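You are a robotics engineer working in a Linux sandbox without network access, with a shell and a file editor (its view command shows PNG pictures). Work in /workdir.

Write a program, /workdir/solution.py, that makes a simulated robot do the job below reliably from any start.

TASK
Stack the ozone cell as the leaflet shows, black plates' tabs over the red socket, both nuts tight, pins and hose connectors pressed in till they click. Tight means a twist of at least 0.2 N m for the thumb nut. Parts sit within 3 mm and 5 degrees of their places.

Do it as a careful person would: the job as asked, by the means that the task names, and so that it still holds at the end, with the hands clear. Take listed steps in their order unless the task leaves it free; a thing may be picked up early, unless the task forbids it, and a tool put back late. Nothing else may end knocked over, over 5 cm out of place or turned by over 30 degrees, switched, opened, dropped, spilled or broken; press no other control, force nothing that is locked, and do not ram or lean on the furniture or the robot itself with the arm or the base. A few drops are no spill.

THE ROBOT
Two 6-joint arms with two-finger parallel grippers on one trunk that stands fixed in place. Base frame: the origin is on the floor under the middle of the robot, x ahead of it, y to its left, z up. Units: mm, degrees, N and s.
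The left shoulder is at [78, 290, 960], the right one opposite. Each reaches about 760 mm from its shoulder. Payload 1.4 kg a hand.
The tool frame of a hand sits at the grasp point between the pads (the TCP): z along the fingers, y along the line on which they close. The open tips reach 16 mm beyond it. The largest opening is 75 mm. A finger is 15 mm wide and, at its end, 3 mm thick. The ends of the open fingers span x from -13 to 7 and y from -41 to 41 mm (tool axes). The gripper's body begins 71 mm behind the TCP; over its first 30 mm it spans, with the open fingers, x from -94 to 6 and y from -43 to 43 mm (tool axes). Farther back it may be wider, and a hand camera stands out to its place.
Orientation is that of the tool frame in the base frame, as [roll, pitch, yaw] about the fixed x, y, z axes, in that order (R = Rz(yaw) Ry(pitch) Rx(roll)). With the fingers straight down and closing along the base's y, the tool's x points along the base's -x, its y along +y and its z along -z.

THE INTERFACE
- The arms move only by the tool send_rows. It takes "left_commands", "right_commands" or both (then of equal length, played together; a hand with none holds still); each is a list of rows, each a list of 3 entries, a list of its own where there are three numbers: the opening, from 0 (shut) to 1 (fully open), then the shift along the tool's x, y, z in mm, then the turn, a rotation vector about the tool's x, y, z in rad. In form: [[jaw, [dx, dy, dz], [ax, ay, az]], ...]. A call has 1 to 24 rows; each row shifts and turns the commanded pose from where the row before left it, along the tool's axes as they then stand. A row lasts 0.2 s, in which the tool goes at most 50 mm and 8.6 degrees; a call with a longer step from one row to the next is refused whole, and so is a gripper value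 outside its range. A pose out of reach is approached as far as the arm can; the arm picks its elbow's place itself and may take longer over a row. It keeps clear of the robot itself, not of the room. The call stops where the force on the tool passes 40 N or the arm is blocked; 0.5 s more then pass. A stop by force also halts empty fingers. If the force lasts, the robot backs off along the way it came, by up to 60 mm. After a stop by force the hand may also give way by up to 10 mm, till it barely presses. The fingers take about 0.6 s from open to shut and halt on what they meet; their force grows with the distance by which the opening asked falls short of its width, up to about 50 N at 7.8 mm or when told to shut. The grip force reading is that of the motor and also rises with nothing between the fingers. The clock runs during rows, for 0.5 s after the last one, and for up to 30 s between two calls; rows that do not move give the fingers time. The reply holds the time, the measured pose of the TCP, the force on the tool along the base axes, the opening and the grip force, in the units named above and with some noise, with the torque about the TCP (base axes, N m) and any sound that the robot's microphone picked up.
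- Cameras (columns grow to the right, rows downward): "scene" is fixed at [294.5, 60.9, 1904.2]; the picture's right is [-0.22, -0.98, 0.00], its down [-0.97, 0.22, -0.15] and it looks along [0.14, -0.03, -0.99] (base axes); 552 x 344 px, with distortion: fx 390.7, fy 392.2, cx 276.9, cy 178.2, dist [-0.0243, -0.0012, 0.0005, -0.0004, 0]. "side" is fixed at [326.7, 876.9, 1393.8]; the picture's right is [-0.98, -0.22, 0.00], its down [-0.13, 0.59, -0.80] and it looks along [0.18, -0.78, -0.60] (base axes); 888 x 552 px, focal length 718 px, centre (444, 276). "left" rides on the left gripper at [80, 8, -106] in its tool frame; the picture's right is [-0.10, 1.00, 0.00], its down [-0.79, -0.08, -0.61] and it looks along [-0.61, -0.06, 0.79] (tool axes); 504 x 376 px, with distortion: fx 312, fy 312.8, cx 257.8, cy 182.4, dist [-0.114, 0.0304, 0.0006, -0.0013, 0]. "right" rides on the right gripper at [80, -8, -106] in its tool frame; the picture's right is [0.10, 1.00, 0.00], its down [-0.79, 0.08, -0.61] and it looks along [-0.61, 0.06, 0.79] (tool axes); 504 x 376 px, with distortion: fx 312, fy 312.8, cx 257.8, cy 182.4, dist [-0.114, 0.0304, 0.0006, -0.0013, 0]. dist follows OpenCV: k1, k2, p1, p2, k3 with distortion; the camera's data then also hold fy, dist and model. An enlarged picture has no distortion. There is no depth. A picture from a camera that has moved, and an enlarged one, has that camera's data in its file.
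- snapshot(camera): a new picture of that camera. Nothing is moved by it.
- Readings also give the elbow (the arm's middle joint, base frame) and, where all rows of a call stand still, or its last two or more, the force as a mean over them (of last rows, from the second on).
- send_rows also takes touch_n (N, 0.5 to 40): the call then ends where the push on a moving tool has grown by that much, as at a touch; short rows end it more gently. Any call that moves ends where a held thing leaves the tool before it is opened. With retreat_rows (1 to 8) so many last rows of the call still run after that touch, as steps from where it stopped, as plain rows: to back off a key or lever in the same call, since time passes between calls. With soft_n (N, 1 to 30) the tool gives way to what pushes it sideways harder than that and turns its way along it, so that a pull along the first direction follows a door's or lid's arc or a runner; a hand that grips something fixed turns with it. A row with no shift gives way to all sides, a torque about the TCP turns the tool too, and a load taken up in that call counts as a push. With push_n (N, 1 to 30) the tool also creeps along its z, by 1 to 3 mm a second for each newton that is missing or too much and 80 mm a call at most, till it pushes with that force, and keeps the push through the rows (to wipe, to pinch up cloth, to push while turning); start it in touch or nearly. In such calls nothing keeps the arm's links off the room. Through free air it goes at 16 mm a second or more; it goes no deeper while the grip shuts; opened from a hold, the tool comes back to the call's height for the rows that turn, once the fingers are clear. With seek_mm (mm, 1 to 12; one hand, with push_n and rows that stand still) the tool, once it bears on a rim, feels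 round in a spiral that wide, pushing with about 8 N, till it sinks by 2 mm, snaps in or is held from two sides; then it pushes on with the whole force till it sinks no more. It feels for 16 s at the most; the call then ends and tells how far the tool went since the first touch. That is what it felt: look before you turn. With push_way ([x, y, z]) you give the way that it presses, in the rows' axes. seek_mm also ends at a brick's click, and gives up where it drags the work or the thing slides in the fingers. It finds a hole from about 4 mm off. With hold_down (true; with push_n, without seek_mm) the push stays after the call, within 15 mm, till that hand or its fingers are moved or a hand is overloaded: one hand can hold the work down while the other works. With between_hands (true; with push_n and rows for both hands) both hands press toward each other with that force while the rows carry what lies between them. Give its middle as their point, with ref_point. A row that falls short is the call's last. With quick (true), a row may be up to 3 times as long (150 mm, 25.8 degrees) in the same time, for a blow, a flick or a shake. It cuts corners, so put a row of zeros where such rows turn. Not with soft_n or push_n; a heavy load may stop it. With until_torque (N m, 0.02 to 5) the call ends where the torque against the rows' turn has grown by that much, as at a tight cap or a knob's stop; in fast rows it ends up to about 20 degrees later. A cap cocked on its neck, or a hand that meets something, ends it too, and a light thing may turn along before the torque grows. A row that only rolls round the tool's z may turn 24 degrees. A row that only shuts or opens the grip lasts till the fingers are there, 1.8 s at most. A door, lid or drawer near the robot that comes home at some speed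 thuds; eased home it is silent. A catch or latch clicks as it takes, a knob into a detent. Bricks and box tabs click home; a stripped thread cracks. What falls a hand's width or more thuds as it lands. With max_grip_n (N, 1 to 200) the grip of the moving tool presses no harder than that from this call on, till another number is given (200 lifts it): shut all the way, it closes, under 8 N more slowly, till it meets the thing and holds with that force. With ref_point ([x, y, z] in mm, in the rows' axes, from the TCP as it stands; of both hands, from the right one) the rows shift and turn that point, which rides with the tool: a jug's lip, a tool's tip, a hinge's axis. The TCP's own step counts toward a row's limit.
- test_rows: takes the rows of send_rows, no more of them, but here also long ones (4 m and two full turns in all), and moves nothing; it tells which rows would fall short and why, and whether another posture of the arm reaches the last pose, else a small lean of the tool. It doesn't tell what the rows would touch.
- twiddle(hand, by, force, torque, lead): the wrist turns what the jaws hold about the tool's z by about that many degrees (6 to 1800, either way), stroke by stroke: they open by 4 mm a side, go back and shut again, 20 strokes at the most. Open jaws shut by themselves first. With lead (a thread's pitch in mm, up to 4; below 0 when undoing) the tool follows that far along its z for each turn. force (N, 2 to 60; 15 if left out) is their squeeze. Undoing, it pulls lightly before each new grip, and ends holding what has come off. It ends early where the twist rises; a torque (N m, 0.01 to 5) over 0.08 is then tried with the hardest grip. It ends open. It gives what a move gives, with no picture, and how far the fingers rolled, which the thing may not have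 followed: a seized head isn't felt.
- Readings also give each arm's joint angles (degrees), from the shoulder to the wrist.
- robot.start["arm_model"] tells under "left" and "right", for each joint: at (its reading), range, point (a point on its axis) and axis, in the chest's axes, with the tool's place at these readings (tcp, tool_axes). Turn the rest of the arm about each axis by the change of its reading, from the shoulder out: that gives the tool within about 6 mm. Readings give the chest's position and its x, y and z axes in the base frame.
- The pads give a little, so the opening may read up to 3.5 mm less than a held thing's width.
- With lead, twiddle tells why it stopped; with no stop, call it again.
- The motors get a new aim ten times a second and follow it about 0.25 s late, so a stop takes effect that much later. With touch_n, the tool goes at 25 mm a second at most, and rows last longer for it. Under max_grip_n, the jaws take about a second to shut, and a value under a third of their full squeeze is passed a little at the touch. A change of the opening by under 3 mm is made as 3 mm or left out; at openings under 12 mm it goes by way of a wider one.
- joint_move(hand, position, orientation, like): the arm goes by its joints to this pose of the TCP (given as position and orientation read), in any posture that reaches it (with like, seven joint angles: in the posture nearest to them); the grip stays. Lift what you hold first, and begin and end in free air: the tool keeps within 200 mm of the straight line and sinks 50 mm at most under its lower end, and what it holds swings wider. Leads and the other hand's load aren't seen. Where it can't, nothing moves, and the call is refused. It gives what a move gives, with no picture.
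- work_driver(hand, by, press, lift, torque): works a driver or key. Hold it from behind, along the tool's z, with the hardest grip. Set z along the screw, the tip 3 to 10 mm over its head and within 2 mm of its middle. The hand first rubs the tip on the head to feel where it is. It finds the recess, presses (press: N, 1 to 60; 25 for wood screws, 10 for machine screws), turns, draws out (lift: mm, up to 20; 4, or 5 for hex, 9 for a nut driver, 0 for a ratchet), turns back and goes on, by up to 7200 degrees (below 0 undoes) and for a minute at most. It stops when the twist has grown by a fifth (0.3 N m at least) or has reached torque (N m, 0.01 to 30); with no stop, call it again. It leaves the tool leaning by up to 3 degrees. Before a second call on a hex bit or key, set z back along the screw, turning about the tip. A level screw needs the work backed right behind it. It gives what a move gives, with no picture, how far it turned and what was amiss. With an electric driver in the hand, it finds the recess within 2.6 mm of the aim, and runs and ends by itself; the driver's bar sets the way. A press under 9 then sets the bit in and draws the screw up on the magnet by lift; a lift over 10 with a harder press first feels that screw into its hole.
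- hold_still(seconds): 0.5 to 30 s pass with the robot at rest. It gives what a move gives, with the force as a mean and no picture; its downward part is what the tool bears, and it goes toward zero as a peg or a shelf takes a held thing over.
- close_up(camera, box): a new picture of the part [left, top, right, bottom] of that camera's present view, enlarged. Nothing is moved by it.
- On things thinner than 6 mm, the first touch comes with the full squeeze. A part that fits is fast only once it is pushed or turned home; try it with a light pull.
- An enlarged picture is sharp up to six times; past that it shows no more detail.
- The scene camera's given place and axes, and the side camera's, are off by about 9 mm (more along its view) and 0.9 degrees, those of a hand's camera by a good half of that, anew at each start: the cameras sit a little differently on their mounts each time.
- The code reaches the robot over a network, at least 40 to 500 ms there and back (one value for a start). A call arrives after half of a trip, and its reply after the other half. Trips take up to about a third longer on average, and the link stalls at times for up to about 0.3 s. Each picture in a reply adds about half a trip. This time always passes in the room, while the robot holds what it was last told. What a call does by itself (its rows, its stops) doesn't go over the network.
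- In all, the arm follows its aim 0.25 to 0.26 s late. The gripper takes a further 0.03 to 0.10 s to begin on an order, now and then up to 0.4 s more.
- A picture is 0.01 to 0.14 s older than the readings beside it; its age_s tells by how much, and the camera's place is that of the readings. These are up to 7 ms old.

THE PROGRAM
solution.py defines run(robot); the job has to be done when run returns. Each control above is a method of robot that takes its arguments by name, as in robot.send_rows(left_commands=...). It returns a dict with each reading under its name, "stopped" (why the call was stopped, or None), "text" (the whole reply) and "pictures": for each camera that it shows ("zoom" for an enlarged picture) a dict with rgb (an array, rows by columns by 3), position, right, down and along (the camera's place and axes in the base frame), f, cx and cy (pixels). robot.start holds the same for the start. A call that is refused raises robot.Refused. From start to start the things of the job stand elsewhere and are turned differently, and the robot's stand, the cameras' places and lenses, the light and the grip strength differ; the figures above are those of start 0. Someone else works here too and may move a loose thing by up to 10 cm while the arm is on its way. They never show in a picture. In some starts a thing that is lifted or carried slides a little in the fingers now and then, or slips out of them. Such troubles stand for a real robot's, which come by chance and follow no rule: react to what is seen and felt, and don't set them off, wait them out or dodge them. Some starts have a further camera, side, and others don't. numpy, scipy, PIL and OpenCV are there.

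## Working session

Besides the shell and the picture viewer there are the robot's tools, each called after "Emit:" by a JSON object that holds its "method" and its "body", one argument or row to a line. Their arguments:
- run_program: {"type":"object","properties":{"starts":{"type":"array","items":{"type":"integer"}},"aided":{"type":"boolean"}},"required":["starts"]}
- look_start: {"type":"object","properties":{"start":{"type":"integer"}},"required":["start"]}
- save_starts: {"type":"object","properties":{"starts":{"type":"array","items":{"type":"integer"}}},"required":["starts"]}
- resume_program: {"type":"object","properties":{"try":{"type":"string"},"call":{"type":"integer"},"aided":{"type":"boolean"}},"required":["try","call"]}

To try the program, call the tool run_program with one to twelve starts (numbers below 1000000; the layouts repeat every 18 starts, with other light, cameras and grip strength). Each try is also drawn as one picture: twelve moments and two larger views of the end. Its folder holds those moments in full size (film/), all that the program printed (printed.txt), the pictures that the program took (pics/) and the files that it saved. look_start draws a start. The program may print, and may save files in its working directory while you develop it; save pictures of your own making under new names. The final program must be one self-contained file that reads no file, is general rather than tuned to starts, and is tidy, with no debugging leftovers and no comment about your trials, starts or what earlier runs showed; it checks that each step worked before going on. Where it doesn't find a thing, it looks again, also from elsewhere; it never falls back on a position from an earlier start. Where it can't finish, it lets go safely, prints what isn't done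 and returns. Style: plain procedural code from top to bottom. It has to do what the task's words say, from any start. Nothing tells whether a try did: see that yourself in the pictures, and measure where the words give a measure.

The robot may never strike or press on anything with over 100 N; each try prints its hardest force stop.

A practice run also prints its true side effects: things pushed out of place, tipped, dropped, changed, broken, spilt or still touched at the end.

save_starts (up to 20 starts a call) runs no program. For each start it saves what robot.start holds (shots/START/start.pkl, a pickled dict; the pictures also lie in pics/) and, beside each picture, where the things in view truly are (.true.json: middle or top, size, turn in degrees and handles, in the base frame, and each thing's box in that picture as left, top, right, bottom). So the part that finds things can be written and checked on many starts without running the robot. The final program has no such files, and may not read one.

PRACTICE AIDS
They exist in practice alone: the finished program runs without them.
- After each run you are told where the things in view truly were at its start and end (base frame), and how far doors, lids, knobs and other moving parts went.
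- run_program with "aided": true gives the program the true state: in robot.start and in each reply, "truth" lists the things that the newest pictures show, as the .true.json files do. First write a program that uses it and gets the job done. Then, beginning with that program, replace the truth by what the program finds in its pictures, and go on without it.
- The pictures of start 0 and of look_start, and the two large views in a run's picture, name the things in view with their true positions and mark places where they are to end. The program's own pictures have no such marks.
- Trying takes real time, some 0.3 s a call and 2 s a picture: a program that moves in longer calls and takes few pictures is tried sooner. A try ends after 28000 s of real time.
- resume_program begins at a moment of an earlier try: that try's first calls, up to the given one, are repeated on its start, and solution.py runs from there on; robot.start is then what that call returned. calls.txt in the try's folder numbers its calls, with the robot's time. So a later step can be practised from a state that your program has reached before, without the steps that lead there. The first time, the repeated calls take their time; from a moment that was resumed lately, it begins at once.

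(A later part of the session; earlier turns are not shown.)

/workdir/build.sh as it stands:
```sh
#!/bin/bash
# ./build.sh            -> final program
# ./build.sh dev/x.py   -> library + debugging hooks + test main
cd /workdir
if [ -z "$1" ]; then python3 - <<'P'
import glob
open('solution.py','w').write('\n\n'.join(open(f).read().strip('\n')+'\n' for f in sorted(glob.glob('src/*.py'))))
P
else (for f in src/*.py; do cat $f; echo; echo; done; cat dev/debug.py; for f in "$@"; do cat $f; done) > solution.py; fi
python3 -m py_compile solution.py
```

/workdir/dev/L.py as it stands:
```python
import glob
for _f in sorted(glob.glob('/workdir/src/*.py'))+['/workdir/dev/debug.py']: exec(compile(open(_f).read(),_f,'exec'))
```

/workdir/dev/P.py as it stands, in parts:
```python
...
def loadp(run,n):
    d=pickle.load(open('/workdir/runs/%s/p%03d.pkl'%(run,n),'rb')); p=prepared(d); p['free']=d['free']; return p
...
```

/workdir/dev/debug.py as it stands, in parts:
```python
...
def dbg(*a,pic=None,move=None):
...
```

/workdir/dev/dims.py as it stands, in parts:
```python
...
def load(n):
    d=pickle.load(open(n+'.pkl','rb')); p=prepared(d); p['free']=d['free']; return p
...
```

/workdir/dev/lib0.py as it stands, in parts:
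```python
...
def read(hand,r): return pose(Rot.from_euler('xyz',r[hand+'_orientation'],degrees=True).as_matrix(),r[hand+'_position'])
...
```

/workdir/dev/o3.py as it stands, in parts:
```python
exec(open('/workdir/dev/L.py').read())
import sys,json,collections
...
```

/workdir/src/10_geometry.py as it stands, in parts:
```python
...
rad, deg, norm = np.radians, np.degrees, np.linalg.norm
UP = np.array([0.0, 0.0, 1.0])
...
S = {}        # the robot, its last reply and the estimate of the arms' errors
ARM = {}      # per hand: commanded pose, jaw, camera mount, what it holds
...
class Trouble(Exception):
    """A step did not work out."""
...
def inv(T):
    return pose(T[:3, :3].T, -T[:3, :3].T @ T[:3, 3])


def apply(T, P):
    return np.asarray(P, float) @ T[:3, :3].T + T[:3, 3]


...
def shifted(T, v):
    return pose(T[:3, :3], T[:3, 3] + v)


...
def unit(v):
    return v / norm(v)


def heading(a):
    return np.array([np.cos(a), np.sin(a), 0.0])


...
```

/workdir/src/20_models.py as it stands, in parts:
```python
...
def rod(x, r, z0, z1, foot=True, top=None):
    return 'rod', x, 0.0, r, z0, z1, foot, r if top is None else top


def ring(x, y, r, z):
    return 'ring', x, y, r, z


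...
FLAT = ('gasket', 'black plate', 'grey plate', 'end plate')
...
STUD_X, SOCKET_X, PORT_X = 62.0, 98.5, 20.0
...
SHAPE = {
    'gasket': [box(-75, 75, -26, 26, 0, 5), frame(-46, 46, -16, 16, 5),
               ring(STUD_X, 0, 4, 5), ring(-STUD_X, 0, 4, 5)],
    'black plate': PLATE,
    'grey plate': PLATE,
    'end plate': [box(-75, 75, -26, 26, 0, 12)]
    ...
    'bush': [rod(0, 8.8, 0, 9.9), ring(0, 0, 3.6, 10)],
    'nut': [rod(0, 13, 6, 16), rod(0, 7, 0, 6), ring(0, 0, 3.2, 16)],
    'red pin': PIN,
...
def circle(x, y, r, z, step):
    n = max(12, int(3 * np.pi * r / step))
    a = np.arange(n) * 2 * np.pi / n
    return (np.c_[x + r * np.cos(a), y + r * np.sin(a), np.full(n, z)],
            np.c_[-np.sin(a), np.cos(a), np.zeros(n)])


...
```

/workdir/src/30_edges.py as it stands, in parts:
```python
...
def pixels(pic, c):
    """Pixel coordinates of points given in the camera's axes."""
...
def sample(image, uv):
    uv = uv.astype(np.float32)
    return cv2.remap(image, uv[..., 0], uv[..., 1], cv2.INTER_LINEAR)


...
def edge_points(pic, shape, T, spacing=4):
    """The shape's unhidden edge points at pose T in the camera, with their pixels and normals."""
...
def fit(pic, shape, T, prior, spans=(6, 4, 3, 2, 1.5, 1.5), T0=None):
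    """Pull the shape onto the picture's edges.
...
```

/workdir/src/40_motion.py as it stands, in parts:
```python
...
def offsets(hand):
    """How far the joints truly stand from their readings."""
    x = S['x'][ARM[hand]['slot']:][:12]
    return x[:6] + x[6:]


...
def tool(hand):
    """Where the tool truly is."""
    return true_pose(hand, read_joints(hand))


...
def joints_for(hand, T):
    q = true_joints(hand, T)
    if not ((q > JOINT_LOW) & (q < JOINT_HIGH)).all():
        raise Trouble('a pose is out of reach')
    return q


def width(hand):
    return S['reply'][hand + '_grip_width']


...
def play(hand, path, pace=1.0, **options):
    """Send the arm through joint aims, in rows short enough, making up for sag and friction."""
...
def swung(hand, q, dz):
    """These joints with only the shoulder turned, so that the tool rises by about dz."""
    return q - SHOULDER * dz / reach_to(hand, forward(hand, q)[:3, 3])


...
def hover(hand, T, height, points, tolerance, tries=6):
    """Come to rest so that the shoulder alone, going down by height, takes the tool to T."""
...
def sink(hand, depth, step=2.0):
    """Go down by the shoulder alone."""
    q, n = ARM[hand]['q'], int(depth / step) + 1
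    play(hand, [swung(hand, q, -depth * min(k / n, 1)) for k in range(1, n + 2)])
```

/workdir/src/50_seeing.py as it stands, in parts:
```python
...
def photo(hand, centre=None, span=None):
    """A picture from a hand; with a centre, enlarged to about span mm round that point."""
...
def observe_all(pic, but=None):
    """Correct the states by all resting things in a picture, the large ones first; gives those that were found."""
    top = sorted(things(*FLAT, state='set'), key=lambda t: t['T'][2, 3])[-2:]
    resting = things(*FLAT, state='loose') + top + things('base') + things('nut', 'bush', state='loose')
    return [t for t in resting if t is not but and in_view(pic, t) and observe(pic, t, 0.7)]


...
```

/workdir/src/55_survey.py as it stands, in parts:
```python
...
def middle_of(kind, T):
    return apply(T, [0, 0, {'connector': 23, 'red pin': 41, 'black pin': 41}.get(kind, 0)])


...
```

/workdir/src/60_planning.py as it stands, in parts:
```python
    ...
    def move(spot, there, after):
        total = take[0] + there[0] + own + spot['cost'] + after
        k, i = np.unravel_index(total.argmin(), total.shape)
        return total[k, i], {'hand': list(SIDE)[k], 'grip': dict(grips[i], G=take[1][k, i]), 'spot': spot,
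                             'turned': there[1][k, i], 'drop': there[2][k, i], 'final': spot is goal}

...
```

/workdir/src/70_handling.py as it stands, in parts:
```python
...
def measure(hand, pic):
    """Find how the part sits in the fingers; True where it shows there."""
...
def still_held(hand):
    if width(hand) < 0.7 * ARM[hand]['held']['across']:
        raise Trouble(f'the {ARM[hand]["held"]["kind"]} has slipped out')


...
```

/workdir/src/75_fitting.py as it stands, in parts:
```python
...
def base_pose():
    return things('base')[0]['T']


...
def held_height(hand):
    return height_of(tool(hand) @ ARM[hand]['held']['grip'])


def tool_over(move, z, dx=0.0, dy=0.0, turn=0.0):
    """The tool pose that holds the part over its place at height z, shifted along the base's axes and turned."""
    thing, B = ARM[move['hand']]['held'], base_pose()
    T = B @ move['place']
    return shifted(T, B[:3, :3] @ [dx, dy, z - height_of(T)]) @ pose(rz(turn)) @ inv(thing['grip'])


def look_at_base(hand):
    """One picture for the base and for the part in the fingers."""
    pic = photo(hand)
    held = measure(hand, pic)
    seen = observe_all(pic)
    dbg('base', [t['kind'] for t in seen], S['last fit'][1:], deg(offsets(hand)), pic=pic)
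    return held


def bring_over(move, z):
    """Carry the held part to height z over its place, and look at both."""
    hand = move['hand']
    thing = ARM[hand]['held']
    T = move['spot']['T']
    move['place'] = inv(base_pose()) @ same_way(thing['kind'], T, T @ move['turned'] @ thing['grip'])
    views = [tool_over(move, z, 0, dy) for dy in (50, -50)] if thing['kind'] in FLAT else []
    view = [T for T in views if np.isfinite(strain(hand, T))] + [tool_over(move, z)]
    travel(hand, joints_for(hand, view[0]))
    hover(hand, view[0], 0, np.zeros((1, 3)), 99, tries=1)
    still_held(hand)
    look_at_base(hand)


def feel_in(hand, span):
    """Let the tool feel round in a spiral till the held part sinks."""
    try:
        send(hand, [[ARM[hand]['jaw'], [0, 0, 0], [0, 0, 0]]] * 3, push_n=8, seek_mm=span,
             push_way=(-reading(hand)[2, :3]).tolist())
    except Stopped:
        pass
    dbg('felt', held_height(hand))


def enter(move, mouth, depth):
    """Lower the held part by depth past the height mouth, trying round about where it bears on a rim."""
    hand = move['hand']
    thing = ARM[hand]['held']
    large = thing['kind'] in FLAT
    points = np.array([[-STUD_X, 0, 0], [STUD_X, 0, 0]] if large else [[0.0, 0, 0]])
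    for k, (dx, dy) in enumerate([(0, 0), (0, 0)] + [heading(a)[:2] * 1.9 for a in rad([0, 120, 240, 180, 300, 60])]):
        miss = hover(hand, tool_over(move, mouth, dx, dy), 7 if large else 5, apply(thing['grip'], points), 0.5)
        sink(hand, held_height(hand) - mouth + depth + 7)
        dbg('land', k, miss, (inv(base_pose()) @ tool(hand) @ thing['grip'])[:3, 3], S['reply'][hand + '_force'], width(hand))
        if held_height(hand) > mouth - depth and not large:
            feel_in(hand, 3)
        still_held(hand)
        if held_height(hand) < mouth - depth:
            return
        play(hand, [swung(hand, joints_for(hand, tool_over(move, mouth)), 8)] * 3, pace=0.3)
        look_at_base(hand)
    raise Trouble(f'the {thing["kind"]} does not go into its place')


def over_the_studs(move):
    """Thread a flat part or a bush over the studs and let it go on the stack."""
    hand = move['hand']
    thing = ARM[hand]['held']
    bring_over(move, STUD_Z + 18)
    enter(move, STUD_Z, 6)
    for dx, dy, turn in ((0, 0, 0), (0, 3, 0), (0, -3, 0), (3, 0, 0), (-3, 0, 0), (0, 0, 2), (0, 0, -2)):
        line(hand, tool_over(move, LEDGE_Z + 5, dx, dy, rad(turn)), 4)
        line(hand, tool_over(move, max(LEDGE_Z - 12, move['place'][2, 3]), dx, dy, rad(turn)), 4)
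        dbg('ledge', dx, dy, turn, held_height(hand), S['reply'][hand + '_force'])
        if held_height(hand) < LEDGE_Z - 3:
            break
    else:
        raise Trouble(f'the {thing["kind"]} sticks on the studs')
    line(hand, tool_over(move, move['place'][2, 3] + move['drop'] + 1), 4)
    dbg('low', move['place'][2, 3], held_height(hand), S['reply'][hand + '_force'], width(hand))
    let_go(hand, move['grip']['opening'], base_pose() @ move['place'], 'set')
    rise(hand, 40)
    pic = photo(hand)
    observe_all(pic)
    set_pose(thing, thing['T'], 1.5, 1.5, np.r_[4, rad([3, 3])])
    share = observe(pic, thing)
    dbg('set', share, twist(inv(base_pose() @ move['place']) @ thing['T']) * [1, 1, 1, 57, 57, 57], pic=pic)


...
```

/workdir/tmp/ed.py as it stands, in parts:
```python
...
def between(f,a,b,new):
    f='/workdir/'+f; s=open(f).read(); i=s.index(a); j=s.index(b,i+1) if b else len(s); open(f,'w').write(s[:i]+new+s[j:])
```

Emit:
{"method": "resume_program", "body": {
  "try": "026_start6",
  "call": 507
}}

```text
start 6: the program ran to its end; ended at 1541 s after 64 calls; force stops 0; side effects: none; picture: runs/027_start6/film.png
truly, at the start (base frame, mm): cell gasket middle [362.0, 343.0, 759.0], turned -84.0 degrees; anode plate middle [525.0, 378.0, 758.0], turned -84.0 degrees; cell gasket middle [444.0, 352.0, 759.0], turned -84.0 degrees; cathode plate middle [608.0, 387.0, 758.0], turned -84.0 degrees; cell gasket middle [412.0, -215.0, 759.0], turned -101.0 degrees; anode plate middle [660.0, -245.0, 758.0], turned -101.0 degrees; cell gasket middle [494.0, -231.0, 759.0], turned -101.0 degrees; cathode plate middle [578.0, -229.0, 758.0], turned -101.0 degrees; cell gasket middle [632.0, -29.0, 759.0], turned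 -95.0 degrees; end plate middle [623.0, 142.0, 749.0], turned -84.0 degrees; spacer bush middle [365.0, 169.0, 745.0], turned 177.0 degrees; spacer bush middle [442.0, -108.0, 745.0], turned 106.0 degrees; thumb nut middle [379.0, -49.0, 748.0], turned 164.0 degrees; hose connector middle [701.0, -331.0, 748.0], turned -51.0 degrees; red terminal pin middle [533.0, -397.0, 787.0], turned 172.0 degrees; thumb nut middle [372.0, 4.0, 748.0], turned 96.0 degrees
truly, at the end (base frame, mm): cell gasket middle [501.0, 40.0, 784.0], turned 90.0 degrees; anode plate middle [499.0, 58.0, 774.0], turned -90.0 degrees; cell gasket middle [501.0, 40.0, 770.0], turned 90.0 degrees; cathode plate middle [499.0, 22.0, 795.0], turned 90.0 degrees; cell gasket middle [500.0, 40.0, 791.0], turned -90.0 degrees; anode plate middle [500.0, 57.0, 787.0], turned -90.0 degrees; cell gasket middle [501.0, 40.0, 777.0], turned -90.0 degrees; cathode plate middle [500.0, 23.0, 781.0], turned 90.0 degrees; cell gasket middle [500.0, 39.0, 798.0], turned -90.0 degrees; end plate middle [500.0, 40.0, 809.0], turned -90.0 degrees; spacer bush middle [499.0, 102.0, 817.0], turned -137.0 degrees; spacer bush middle [501.0, -21.0, 818.0], turned 89.0 degrees; thumb nut middle [500.0, 102.0, 830.0], turned -173.0 degrees; hose connector middle [701.0, -331.0, 748.0], turned -51.0 degrees; red terminal pin middle [533.0, -397.0, 787.0], turned 172.0 degrees; thumb nut middle [478.0, -50.0, 762.0], turned -3.0 degrees
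EXC
```

```bash
cd /workdir; cut -c1-260 runs/027_start6/log.txt | sed 's/tilt//; s/yaw//' | tail -70
```

```text
507 move 13 nut [371.7 1.3 740. ] r[w26 20/0>20/0 d0]
514 look nut (0.77 175 0.86) [371.7 1.3 740. ] <p514>
516 down -1.34 [0. -0.2 -1.3] (0.80 -0.90 2.40)
522 held nut 0.88 81 [-0.2 -0. 0.9 -0.8 -0.3 -0. ] 24.5
522 base (end plate base) (0.85 249 5.32) [-0.4 0.2 0.4 1.6 -2.5 -0.3] <p522>
525 land 0 0.53 [-61.8 -0.5 95.7] (-0.90 0.00 5.50) 24.5
526 TEXT the right tool went since the first touch: [0.1, 0.1, -0.8]
526 felt 94.3
528 held nut 0.83 83 [0.2 -0.7 0.1 -3.5 -1.2 -0. ] 24.5
528 base (end plate base) (0.74 189 5.08) [-0.4 0.2 0.3 1.5 -2.4 -0.4] <p528>
534 land 1 22.6 [-78.1 25. 69.1] (-0.30 -1.50 2.80) 24.5
535 low 68.1 (-2.50 -1.50 12.6)
546 TROUBLE the fingers missed the nut
556 TROUBLE no nut can be reached
561 TROUBLE no nut can be reached
566 TROUBLE no nut can be reached
571 EXC Traceback (most recent call last): File "solution.py", line 1972, in run try: f(robot) ~^^^^^^^ File "solution.py", line 1987, in run attempt(13); checkpoint('13') ~~~~~~~^^^^ File "solution.py", line 1911, in attempt raise Trouble('gave up') <run_path
571 CK exc clock 1515.8 real 1008
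```

```bash
cd /workdir; cat dev/P.py; python3 - <<'E'
exec(open('dev/L.py').read()); exec(open('dev/P.py').read())
ims=[]
for n in (522,528):
    p=loadp('027_start6',n); im=cv2.resize(p['rgb'][40:240,150:370,::-1],None,fx=4,fy=4,interpolation=cv2.INTER_CUBIC); 
    p['screens']=[]
    for k,T in p['things']:
        if k in('nut','base','end plate','bush'):
            P,uv,nn=edge_points(p,SHAPE[k],T,5)
            for u in (uv-[150,40]+.5)*4-.5: cv2.circle(im,(int(u[0]*16),int(u[1]*16)),14,(0,255,0) if k!='nut' else (0,0,255),-1,cv2.LINE_AA,4)
    ims.append(im)
cv2.imwrite('tmp/m.png',np.hstack(ims))
E
```

```text
from L import *
import glob
np.set_printoptions(precision=2,suppress=True,linewidth=220)
def loadp(run,n):
    d=pickle.load(open('/workdir/runs/%s/p%03d.pkl'%(run,n),'rb')); p=prepared(d); p['free']=d['free']; return p
def tw(D): return twist(D)*[1,1,1,57.3,57.3,57.3]
def crop(p,items,c,half,k=4):
    im=draw(p,items,k); u,v=int(c[0]*k),int(c[1]*k); h=half*k
    im=cv2.copyMakeBorder(im,h,h,h,h,cv2.BORDER_CONSTANT); return im[max(v,0):max(v,0)+2*h,max(u,0):max(u,0)+2*h]Traceback (most recent call last):
  File "<stdin>", line 1, in <module>
  File "<string>", line 1, in <module>
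ModuleNotFoundError: No module named 'L'
```

View /workdir/tmp/m.png

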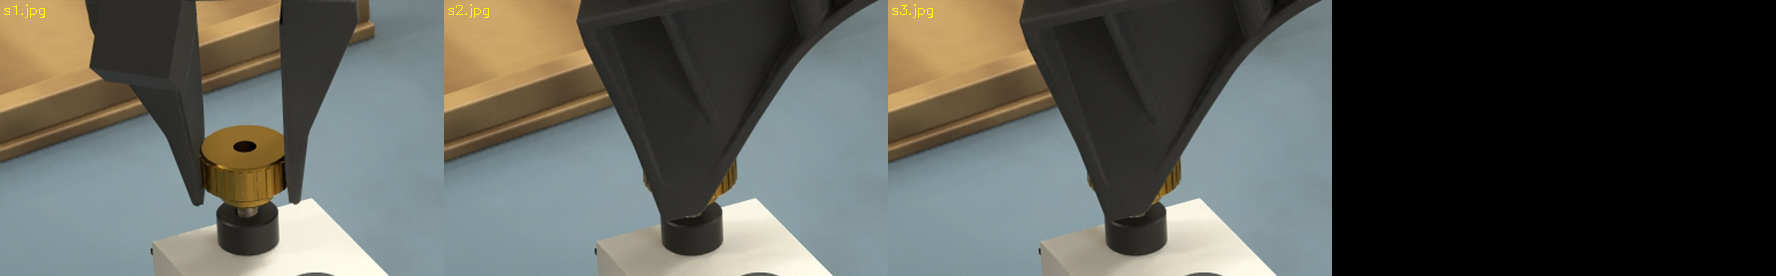

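```bash
cd /workdir/dev; python3 - <<'E'
from P import *
ims=[]
for n in (522,528):
    p=loadp('027_start6',n); im=cv2.resize(p['rgb'][40:240,150:370,::-1],None,fx=3,fy=3,interpolation=cv2.INTER_CUBIC); 
    p['screens']=[]
    for k,T in p['things']:
        if k in('nut','base','end plate','bush'):
            P,uv,nn=edge_points(p,SHAPE[k],T,5)
            for u in (uv-[150,40]+.5)*3-.5: cv2.circle(im,(int(u[0]*16),int(u[1]*16)),14,(0,255,0) if k!='nut' else (0,0,255),-1,cv2.LINE_AA,4)
    ims.append(im)
cv2.imwrite('../tmp/m.png',np.hstack(ims))
E
```

```text
(no output)
```

View /workdir/tmp/m.png

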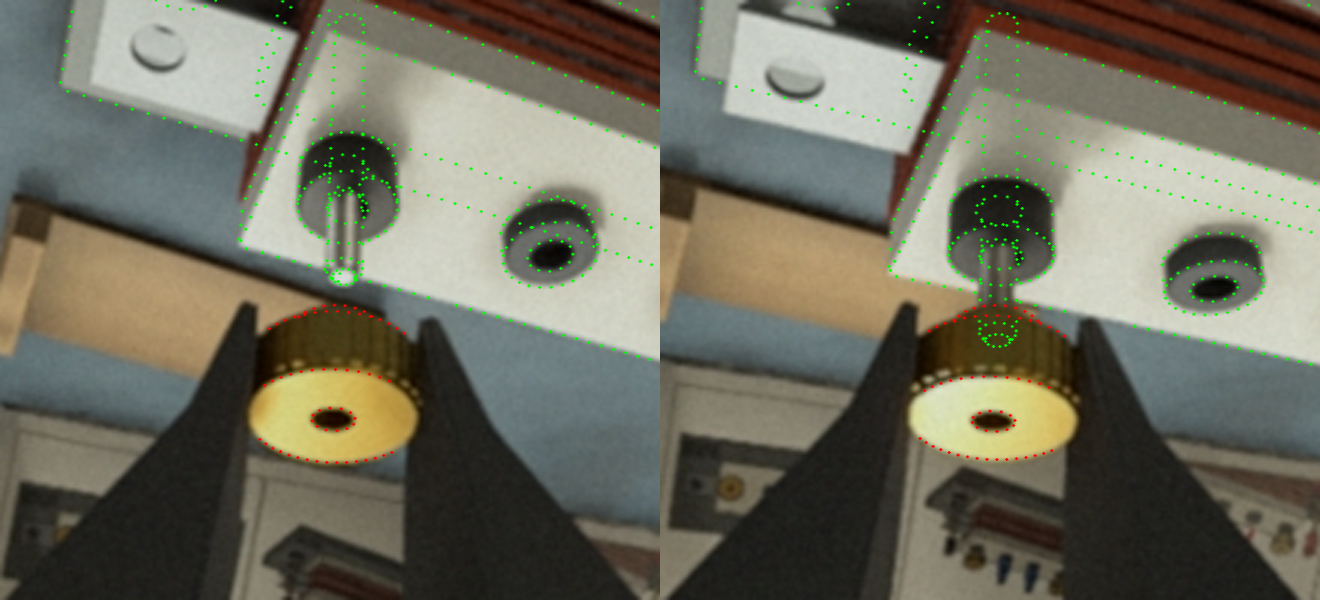

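```bash
cd /workdir/dev; grep -o '"name": "[a-z ]*", "centre": [^]]*], "size": [^]]*]' ../shots/6/pics/000_scene.true.json | sed 's/"centre[^]]*], //' | sort -u; python3 - <<'E'
from P import *
import json
for t in json.load(open('../shots/6/pics/000_scene.true.json')):
    if t['name'] in('thumb nut','spacer bush','hose connector','red terminal pin'): print(t['name'],t['size'],t['foot_top_z'])
ims=[]
for run,n in (('024_start6',354),('027_start6',514)):
    p=loadp(run,n); T=min([T for k,T in p['things'] if k=='nut'],key=lambda T:norm(T[:3,3])); c=pixels(p,apply(T,[0,0,10])); h=int(22*p['f']/norm(T[:3,3]))
    im=cv2.resize(cv2.getRectSubPix(p['rgb'][:,:,::-1].copy(),(2*h,2*h),tuple(c)),(520,520),interpolation=cv2.INTER_CUBIC); ims.append(im)
ims.append(cv2.resize(cv2.imread('../runs/025_start6/s1.jpg')[130:500,330:700],(520,520),interpolation=cv2.INTER_CUBIC))
cv2.imwrite('../tmp/m.png',np.hstack(ims))
E
```

```text
"name": "anode plate", "size": [184.0, 52.0, 2.0]
"name": "cathode plate", "size": [184.0, 52.0, 2.0]
"name": "cell gasket", "size": [150.0, 52.0, 5.0]
"name": "end plate", "size": [150.0, 52.0, 18.0]
"name": "hose connector", "size": [16.0, 16.0, 47.0]
"name": "red terminal pin", "size": [15.0, 15.0, 82.0]
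"name": "spacer bush", "size": [18.0, 18.0, 10.0]
"name": "thumb nut", "size": [26.0, 26.0, 16.0]Traceback (most recent call last):
  File "<stdin>", line 4, in <module>
TypeError: string indices must be integers, not 'str'
```

View /workdir/tmp/m.png

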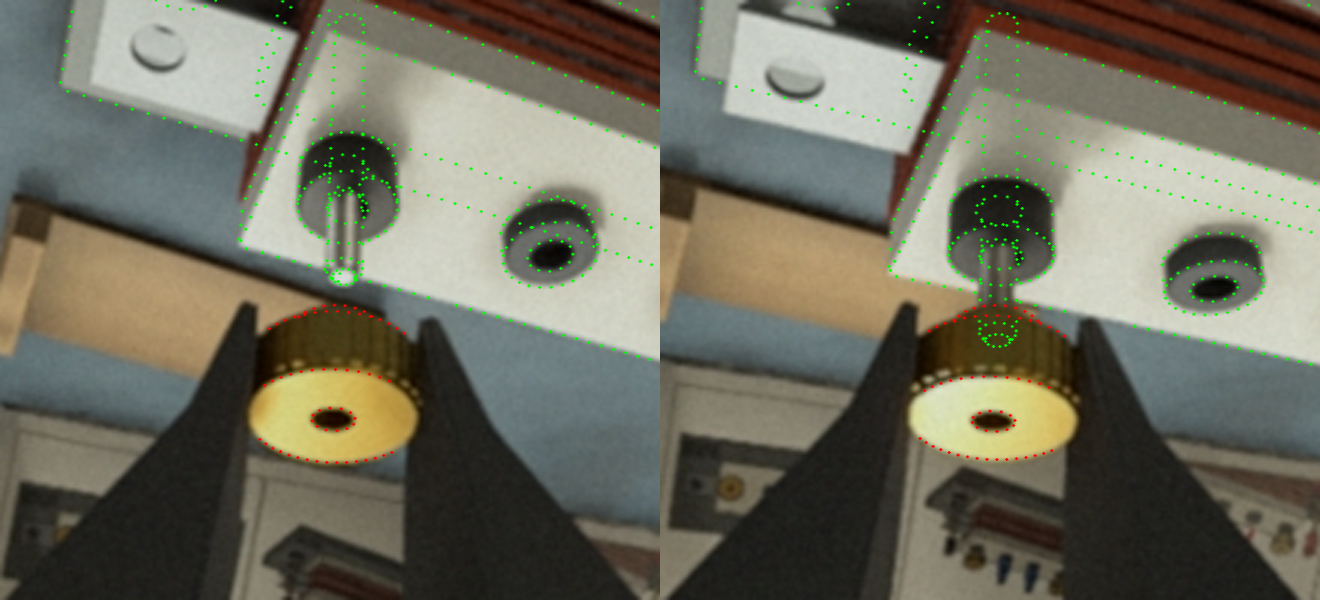

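```bash
cd /workdir/dev; rm ../tmp/m.png; python3 - <<'E'
from P import *
ims=[]
for run,n in (('024_start6',354),('027_start6',514)):
    p=loadp(run,n); T=min([T for k,T in p['things'] if k=='nut'],key=lambda T:norm(T[:3,3])); c=pixels(p,apply(T,[0,0,10])); h=int(22*p['f']/norm(T[:3,3]))
    im=cv2.resize(cv2.getRectSubPix(p['rgb'][:,:,::-1].copy(),(2*h,2*h),tuple(c)),(480,480),interpolation=cv2.INTER_CUBIC); ims.append(im)
ims.append(cv2.resize(cv2.imread('../runs/025_start6/s1.jpg')[200:440,370:610],(480,480),interpolation=cv2.INTER_CUBIC))
cv2.imwrite('../tmp/m.png',np.hstack(ims))
E
```

```text
(no output)
```

View /workdir/tmp/m.png

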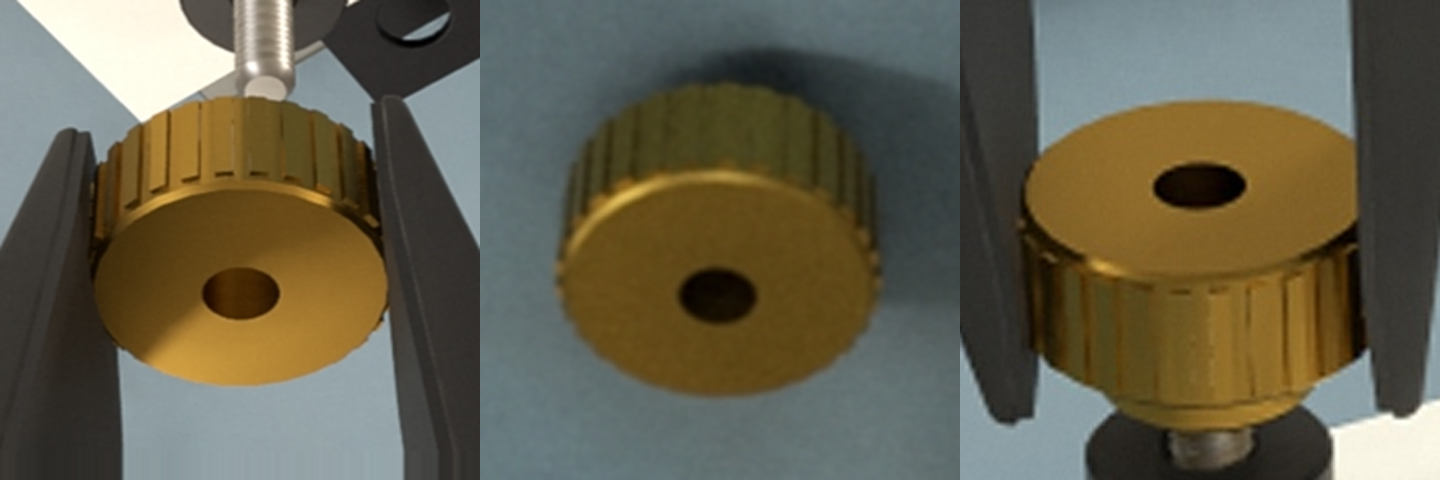

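```bash
cd /workdir/dev; python3 - <<'E'
from P import *
# radial profiles: for circles at height z, find radius of strongest edges per sector
for run,n in (('023_start6',343),('024_start6',343),('027_start6',514)):
    p=loadp(run,n); T=min([T for k,T in p['things'] if k=='nut'],key=lambda T:norm(pixels(p,T[:3,3])-[252,188])); 
    T,sh,c,_=fit(p,[ring(0,0,3.2,16)],T,[2,2,.01,1e-4,1e-4,1e-4]); eye=inv(T)[:3,3]; a0=np.arctan2(eye[1],eye[0])
    print(run,'view',deg(np.arctan2(norm(eye[:2]),eye[2])).round(),'px/mm %.1f'%(p['f']/norm(eye)),sh)
    def prof(f,vals,angs):
        out=[]
        for v in vals:
            P=np.array([f(v,a) for a in a0+rad(angs)]); P2=np.array([f(v,a+.01) for a in a0+rad(angs)]); uv=pixels(p,apply(T,P)); d=pixels(p,apply(T,P2))-uv; nn=np.c_[d[:,1],-d[:,0]]/norm(d,axis=1)[:,None]
            g=sample(p['gx'],uv[None])[0]*nn[:,:1]+sample(p['gy'],uv[None])[0]*nn[:,1:]; out.append(norm(g,axis=1).mean())
        out=np.array(out); k=[i for i in range(1,len(out)-1) if out[i]>=out[i-1] and out[i]>out[i+1] and out[i]>1.5]
        return [(round(vals[i],2),round(float(out[i]),1)) for i in k]
    R=np.arange(11,14.5,.05)
    print('  hole',prof(lambda r,a:heading(a)*r+UP*16,np.arange(2.5,4,.03),np.arange(0,360,10)))
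    print('  far top',prof(lambda r,a:heading(a)*r+UP*16,R,np.arange(140,221,3)))
    print('  sides top',prof(lambda r,a:heading(a)*r+UP*16,R,np.r_[105:125:2,235:255:2]))
    print('  near top',prof(lambda r,a:heading(a)*r+UP*16,R,np.arange(-40,41,3)))
    print('  near bottom z at r=13',prof(lambda z,a:heading(a)*13+UP*z,np.arange(4,10,.05),np.arange(-40,41,3)))
E
```

```text
023_start6 view 27.0 px/mm 3.2 1.0
  hole [(np.float64(3.28), 37.3)]
  far top [(np.float64(12.75), 22.1)]
  sides top [(np.float64(13.0), 23.5)]
  near top [(np.float64(12.45), 17.1), (np.float64(13.25), 22.2)]
  near bottom z at r=13 [(np.float64(5.35), 10.3), (np.float64(9.6), 1.8), (np.float64(9.85), 1.8)]
024_start6 view 35.0 px/mm 3.2 1.0
  hole [(np.float64(3.19), 75.1)]
  far top [(np.float64(12.55), 21.9)]
  sides top [(np.float64(13.0), 19.1)]
  near top [(np.float64(12.5), 21.1), (np.float64(13.45), 26.0), (np.float64(14.3), 17.5)]
  near bottom z at r=13 [(np.float64(5.0), 9.5), (np.float64(8.5), 1.6)]
027_start6 view 42.0 px/mm 3.1 1.0
  hole [(np.float64(3.16), 38.4)]
  far top [(np.float64(12.3), 23.3)]
  sides top [(np.float64(12.6), 20.2)]
  near top [(np.float64(12.4), 19.3), (np.float64(13.65), 22.4)]
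  near bottom z at r=13 [(np.float64(5.3), 13.9), (np.float64(8.35), 1.7)]
```

```bash
cd /workdir
python3 - <<'E'
import sys; sys.path.insert(0,'tmp'); from ed import *
sub('src/20_models.py',"'nut': [rod(0, 13, 6, 16), rod(0, 7, 0, 6), ring(0, 0, 3.2, 16)],","'nut': [rod(0, 8, 0, 5.2), rod(0, 13, 5.2, 15.3), rod(0, 13, 15.3, 16, False, 12.4), ring(0, 0, 3.2, 16)],")
between('src/75_fitting.py','def look_at_base','def bring_over','''def look_at_base(hand):
    """Find the base, and the part in the fingers; True where that shows."""
    thing, pic = ARM[hand]['held'], photo(hand)
    held = measure(hand, pic)
    if thing['kind'] not in FLAT:
        near = photo(hand, middle_of(thing['kind'], thing['T']), 95 if thing['kind'].endswith('pin') else 60)
        held = measure(hand, near)
        dbg('near', pic=near)
    seen = observe_all(pic)
    dbg('base', [t['kind'] for t in seen], S['last fit'][1:], deg(offsets(hand)), pic=pic)
    return held


''')
between('src/75_fitting.py','def feel_in','def over_the_studs','''def enter(move, mouth, depth):
    """Lower the held part by depth past the height mouth, trying round about where it bears on a rim."""
    hand = move['hand']
    thing = ARM[hand]['held']
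    large = thing['kind'] in FLAT
    points = np.array([[-STUD_X, 0, 0], [STUD_X, 0, 0]] if large else [[0.0, 0, 0]])
    about = [heading(a)[:2] * (1.9 if large else 1.3) for a in rad([0, 120, 240, 180, 300, 60])]
    for k, (dx, dy) in enumerate([(0, 0), (0, 0), (0, 0)] + about):
        miss = hover(hand, tool_over(move, mouth, dx, dy), 7 if large else 5, apply(thing['grip'], points), 0.5 if large else 0.35)
        if miss > 3:
            raise Trouble('the arm does not come to rest where it should')
        sink(hand, held_height(hand) - mouth + depth + 6)
        dbg('land', k, miss, (inv(base_pose()) @ tool(hand) @ thing['grip'])[:3, 3], S['reply'][hand + '_force'], width(hand))
        still_held(hand)
        if held_height(hand) < mouth - depth:
            return
        if look_at_base(hand) and not large:
            # A small part's distance from the camera is unsure, but now its height is known.
            sight = (inv(base_pose()) @ tool(hand))[:3, :3] @ (way := thing['grip'][:3, 3] - ARM[hand]['mount'][:3, 3])
            thing['grip'] = shifted(thing['grip'], unit(way) * np.clip((mouth - held_height(hand)) / min(unit(sight)[2], -0.3), -2.5, 2.5))
        dbg('  at', (inv(base_pose()) @ tool(hand) @ thing['grip'])[:3, 3])
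        play(hand, [swung(hand, joints_for(hand, tool_over(move, mouth)), 8)] * 3, pace=0.3)
    raise Trouble(f'the {thing["kind"]} does not go into its place')


''')
E
sed -i '/feel_in/d; /s2/d; /checkpoint(.felt/d' dev/n4.py; ./build.sh dev/n4.py
```

```text
(no output)
```

Emit:
{"method": "resume_program", "body": {
  "try": "026_start6",
  "call": 507
}}

```text
start 6: the program ran to its end; ended at 4320 s after 2032 calls; force stops 0; side effects: none; picture: runs/028_start6/film.png
truly, at the start (base frame, mm): cell gasket middle [362.0, 343.0, 759.0], turned -84.0 degrees; anode plate middle [525.0, 378.0, 758.0], turned -84.0 degrees; cell gasket middle [444.0, 352.0, 759.0], turned -84.0 degrees; cathode plate middle [608.0, 387.0, 758.0], turned -84.0 degrees; cell gasket middle [412.0, -215.0, 759.0], turned -101.0 degrees; anode plate middle [660.0, -245.0, 758.0], turned -101.0 degrees; cell gasket middle [494.0, -231.0, 759.0], turned -101.0 degrees; cathode plate middle [578.0, -229.0, 758.0], turned -101.0 degrees; cell gasket middle [632.0, -29.0, 759.0], turned -95.0 degrees; end plate middle [623.0, 142.0, 749.0], turned -84.0 degrees; spacer bush middle [365.0, 169.0, 745.0], turned 177.0 degrees; spacer bush middle [442.0, -108.0, 745.0], turned 106.0 degrees; thumb nut middle [379.0, -49.0, 748.0], turned 164.0 degrees; hose connector middle [701.0, -331.0, 748.0], turned -51.0 degrees; red terminal pin middle [533.0, -397.0, 787.0], turned 172.0 degrees; thumb nut middle [372.0, 4.0, 748.0], turned 96.0 degrees
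truly, at the end (base frame, mm): cell gasket middle [501.0, 40.0, 784.0], turned 90.0 degrees; anode plate middle [500.0, 58.0, 774.0], turned -90.0 degrees; cell gasket middle [501.0, 40.0, 770.0], turned 90.0 degrees; cathode plate middle [500.0, 22.0, 794.0], turned 90.0 degrees; cell gasket middle [501.0, 40.0, 791.0], turned -91.0 degrees; anode plate middle [501.0, 57.0, 787.0], turned -90.0 degrees; cell gasket middle [501.0, 40.0, 777.0], turned -90.0 degrees; cathode plate middle [500.0, 23.0, 780.0], turned 90.0 degrees; cell gasket middle [501.0, 39.0, 798.0], turned -90.0 degrees; end plate middle [500.0, 40.0, 809.0], turned -90.0 degrees; spacer bush middle [500.0, 102.0, 817.0], turned -137.0 degrees; spacer bush middle [500.0, -21.0, 817.0], turned 91.0 degrees; thumb nut middle [500.0, 102.0, 830.0], turned -173.0 degrees; hose connector middle [701.0, -331.0, 748.0], turned -51.0 degrees; red terminal pin middle [533.0, -397.0, 787.0], turned 172.0 degrees; thumb nut middle [500.0, -22.0, 830.0], turned -23.0 degrees
EXC
```

```bash
cd /workdir; cut -c1-260 runs/028_start6/log.txt | sed 's/tilt//; s/yaw//' | tail -70
```

```text
2390 stroke 3204.1 1.58 (-0.05) [0.4 0.9 1.6] (-2.60 -1.90 -1.80)
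2394 TEXT stopped in row 2 (right hand): the torque grew by the amount asked; the commanded pose is now the measured one
2394 stroke 3205.7 0.34 (-0.01) [2. 1.4 2.7] (-4.20 -2.40 -1.90)
2398 TEXT stopped in row 2 (right hand): the torque grew by the amount asked; the commanded pose is now the measured one
2398 stroke 3206.0 0.27 (0.01) [0.9 1. -1. ] (-2.10 -2.60 -1.00)
2402 TEXT stopped in row 2 (right hand): the torque grew by the amount asked; the commanded pose is now the measured one
2402 stroke 3206.3 0.11 (-0.10) [1.2 0.9 4.4] (-4.50 -1.20 -1.00)
2406 TEXT stopped in row 3 (right hand): the torque grew by the amount asked; the commanded pose is now the measured one
2406 stroke 3206.4 2.94 (-0.02) [1. 0.7 3.9] (-2.30 -1.40 -1.70)
2410 TEXT stopped in row 3 (right hand): the torque grew by the amount asked; the commanded pose is now the measured one
2410 stroke 3209.3 3.26 (-0.02) [1.9 1.3 4.5] (-2.60 -0.80 -2.00)
2414 TEXT stopped in row 3 (right hand): the torque grew by the amount asked; the commanded pose is now the measured one
2414 stroke 3212.6 3.03 (-0.03) [1.3 1.1 4.1] (-2.00 -1.50 -1.80)
2418 TEXT stopped in row 3 (right hand): the torque grew by the amount asked; the commanded pose is now the measured one
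2418 stroke 3215.6 1.63 (0.01) [0.9 1.1 2. ] (-2.50 -1.60 -0.80)
2422 TEXT stopped in row 2 (right hand): the torque grew by the amount asked; the commanded pose is now the measured one
2422 stroke 3217.2 0.45 (-0.02) [0.4 0.7 4.1] (-3.40 -2.70 -2.10)
2426 TEXT stopped in row 2 (right hand): the torque grew by the amount asked; the commanded pose is now the measured one
2426 stroke 3217.7 0.11 (0.01) [0.4 0.9 3.3] (-3.80 -1.10 -2.20)
2430 TEXT stopped in row 2 (right hand): the torque grew by the amount asked; the commanded pose is now the measured one
2430 stroke 3217.8 0.62 (-0.02) [1.2 1.1 2.1] (-3.20 -2.00 -1.20)
2434 TEXT stopped in row 2 (right hand): the torque grew by the amount asked; the commanded pose is now the measured one
2434 stroke 3218.4 0.25 (0.00) [0.7 1.1 2.9] (-2.70 -1.20 -1.50)
2438 TEXT stopped in row 3 (right hand): the torque grew by the amount asked; the commanded pose is now the measured one
2438 stroke 3218.7 0.33 (-0.03) [1.9 1.5 2.8] (-3.60 -1.60 -2.10)
2442 TEXT stopped in row 3 (right hand): the torque grew by the amount asked; the commanded pose is now the measured one
2442 stroke 3219.0 2.77 (-0.08) [1.7 1.4 3.9] (-2.70 -2.40 -1.90)
2446 TEXT stopped in row 3 (right hand): the torque grew by the amount asked; the commanded pose is now the measured one
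2446 stroke 3221.8 1.79 (0.00) [1.5 0.9 3.2] (-2.80 -1.60 -1.60)
2450 TEXT stopped in row 3 (right hand): the torque grew by the amount asked; the commanded pose is now the measured one
2450 stroke 3223.6 1.94 (0.01) [0.7 0.9 2.3] (-2.60 -1.90 -1.10)
2454 TEXT stopped in row 2 (right hand): the torque grew by the amount asked; the commanded pose is now the measured one
2454 stroke 3225.5 0.49 (-0.01) [1.9 1.3 2.9] (-2.10 -1.00 -1.70)
2458 TEXT stopped in row 2 (right hand): the torque grew by the amount asked; the commanded pose is now the measured one
2458 stroke 3226.0 0.49 (-0.04) [0.2 0.7 2.5] (-5.50 -2.20 -3.00)
2462 TEXT stopped in row 2 (right hand): the torque grew by the amount asked; the commanded pose is now the measured one
2462 stroke 3226.5 0.00 (0.00) [2.4 1.4 3.3] (-1.60 -1.40 -2.10)
2466 TEXT stopped in row 2 (right hand): the torque grew by the amount asked; the commanded pose is now the measured one
2466 stroke 3226.5 0.37 (-0.02) [1. 0.9 2.8] (-1.50 -1.30 -1.80)
2470 TEXT stopped in row 2 (right hand): the torque grew by the amount asked; the commanded pose is now the measured one
2470 stroke 3226.9 0.06 (-0.01) [1.2 1.4 2.9] (-2.80 -1.30 -1.90)
2474 TEXT stopped in row 2 (right hand): the torque grew by the amount asked; the commanded pose is now the measured one
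2474 stroke 3226.9 0.39 (0.01) [1.1 1. 2.5] (-2.40 -1.70 -2.10)
2478 TEXT stopped in row 2 (right hand): the torque grew by the amount asked; the commanded pose is now the measured one
2478 stroke 3227.3 0.13 (0.01) [0.6 1.2 3. ] (-1.50 -1.30 -2.30)
2482 TEXT stopped in row 2 (right hand): the torque grew by the amount asked; the commanded pose is now the measured one
2482 stroke 3227.4 0.33 (-0.07) [2.1 1.2 2.9] (-6.30 -2.80 -1.60)
2486 TEXT stopped in row 2 (right hand): the torque grew by the amount asked; the commanded pose is now the measured one
2486 stroke 3227.8 0.56 (0.00) [1.2 0.8 2.8] (-2.70 -2.30 -1.40)
2490 TEXT stopped in row 2 (right hand): the torque grew by the amount asked; the commanded pose is now the measured one
2490 stroke 3228.3 0.08 (-0.01) [2.6 1.3 3.6] (-1.80 -2.10 -1.10)
2494 TEXT stopped in row 3 (right hand): the torque grew by the amount asked; the commanded pose is now the measured one
2494 stroke 3228.4 1.17 (0.02) [0.7 1.1 2.7] (-1.70 -1.40 -2.10)
2498 TEXT stopped in row 3 (right hand): the torque grew by the amount asked; the commanded pose is now the measured one
2498 stroke 3229.6 0.47 (-0.08) [1.8 1.3 3. ] (-3.40 -3.20 -1.60)
2502 TEXT stopped in row 3 (right hand): the torque grew by the amount asked; the commanded pose is now the measured one
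2502 stroke 3230.0 2.92 (0.02) [0.8 1.1 1. ] (-2.60 -1.40 -2.60)
2506 TEXT stopped in row 3 (right hand): the torque grew by the amount asked; the commanded pose is now the measured one
2506 stroke 3233.0 1.18 (-0.03) [0.4 0.9 4. ] (-2.70 -2.20 -2.30)
2510 TEXT stopped in row 3 (right hand): the torque grew by the amount asked; the commanded pose is now the measured one
2510 stroke 3234.1 2.44 (-0.09) [0.7 1.1 3.1] (-3.50 -1.50 -1.10)
2514 TEXT stopped in row 3 (right hand): the torque grew by the amount asked; the commanded pose is now the measured one
2514 stroke 3236.6 3.27 (-0.03) [0.7 1.3 3. ] (-2.80 -1.20 -2.90)
2518 TEXT stopped in row 3 (right hand): the torque grew by the amount asked; the commanded pose is now the measured one
2518 stroke 3239.9 1.93 (0.02) [2. 1.4 3.3] (-3.40 -0.60 -1.60)
2520 TROUBLE the nut does not get tight
2529 TROUBLE no nut can be reached
2534 TROUBLE no nut can be reached
2539 EXC Traceback (most recent call last): File "solution.py", line 1971, in run try: f(robot) ~^^^^^^^ File "solution.py", line 1986, in run attempt(13); checkpoint('13') ~~~~~~~^^^^ File "solution.py", line 1910, in attempt raise Trouble('gave up') <run_pat
2539 CK exc clock 4302.7 real 5010
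```

```bash
cd /workdir; cut -c1-170 runs/028_start6/log.txt | grep -v TEXT | head -32; sed -n '1,400p' runs/028_start6/log.txt | grep -n TEXT | head -3 | cut -c1-150
```

```text
507 move 13 nut [371.7 1.3 740. ] r[w26 20/0>20/0 d0]
514 look nut (0.83 267 0.66) [371.7 1.3 740. ] <p514>
517 down -1.25 [-1.9 -2.1 -1.3] (-1.60 -0.90 0.40)
520 TROUBLE the right arm was stopped: stopped in row 5 (right hand): the held thing left the tool; the commanded pose is now the measured one
531 move 13 nut [369.4 -0.3 740. ] r[w26 20/0>20/0 d0]
536 look nut (0.76 267 0.88) [369.3 -0.3 740. ] <p536>
539 down 0.53 [-1.4 1. 0.5] (0.10 -0.80 0.20)
545 held nut 0.82 121 [1. 0.9 -0.5 1.2 -1.5 0. ] 24.8
546 held nut 0.74 395 [-0.7 -0.3 0.4 0.5 0.9 0.2] 24.8
546 near <p546>
546 base (end plate base) (0.83 250 5.43) [-0.3 0.2 0.4 1.5 -2.5 -0.3] <p546>
549 land 0 0.40 [-62. 0.7 85. ] (-1.00 -2.30 -1.90) 24.8
550 low 85.6 (1.60 1.00 0.70)
561 stroke 0.00 135.0 (0.02) [1. 1.2 -1.5] (-2.50 -3.10 0.10)
567 stroke 135.0 135.0 (0.01) [-0.2 -0.8 6.7] (-2.70 -3.20 1.80)
573 stroke 270.0 135.0 (0.06) [0.1 -0.4 4.7] (-1.70 -1.60 1.60)
579 stroke 405.0 135.0 (0.02) [0.4 0.3 3.8] (-3.20 -4.10 1.10)
585 stroke 540.0 135.0 (0.01) [-0.4 -1. 3.9] (0.80 0.40 3.50)
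591 stroke 675.0 135.0 (0.01) [0.4 0. 3.6] (-3.00 -3.10 0.10)
597 stroke 810.0 135.0 (0.00) [-0.1 -0.2 3.4] (-2.00 -2.70 1.20)
603 stroke 945.0 135.0 (-0.01) [0.3 0.2 2.8] (-2.50 -3.20 1.00)
609 stroke 1080.0 135.0 (0.09) [0.2 -0.4 2.8] (-3.40 -2.40 0.80)
615 stroke 1215.0 135.0 (0.01) [0.2 -0. 3.1] (-3.00 -3.90 0.60)
621 stroke 1350.0 135.0 (0.05) [0.3 0.4 3.4] (-2.40 -2.70 2.00)
627 stroke 1485.0 135.0 (0.05) [0.2 -0.4 3.7] (-2.40 -1.50 1.50)
633 stroke 1620.0 135.0 (0.00) [0.2 -0.3 2.8] (-2.10 -2.50 0.80)
639 stroke 1755.0 135.0 (0.04) [-0.2 -0.6 2.8] (-4.50 -4.00 -0.20)
645 stroke 1890.0 135.0 (0.04) [0.2 0.1 3.3] (-2.10 -1.10 0.50)
651 stroke 2025.0 135.0 (0.08) [0.1 -0.2 2.7] (-1.80 -1.50 0.70)
657 stroke 2160.0 116.2 (0.01) [-0. -1.4 3.4] (1.80 0.30 2.20)
661 stroke 2276.2 2.26 (0.00) [3.1 1.3 3.5] (-2.50 -2.00 -0.40)
665 stroke 2278.5 1.96 (-0.05) [1.4 0.8 4.4] (-3.70 -1.60 -2.00)
4:520 TEXT stopped in row 5 (right hand): the held thing left the tool; the commanded pose is now the measured one
31:657 TEXT stopped in row 8 (right hand): the torque grew by the amount asked; the commanded pose is now the measured one
33:661 TEXT stopped in row 3 (right hand): the torque grew by the amount asked; the commanded pose is now the measured one
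```

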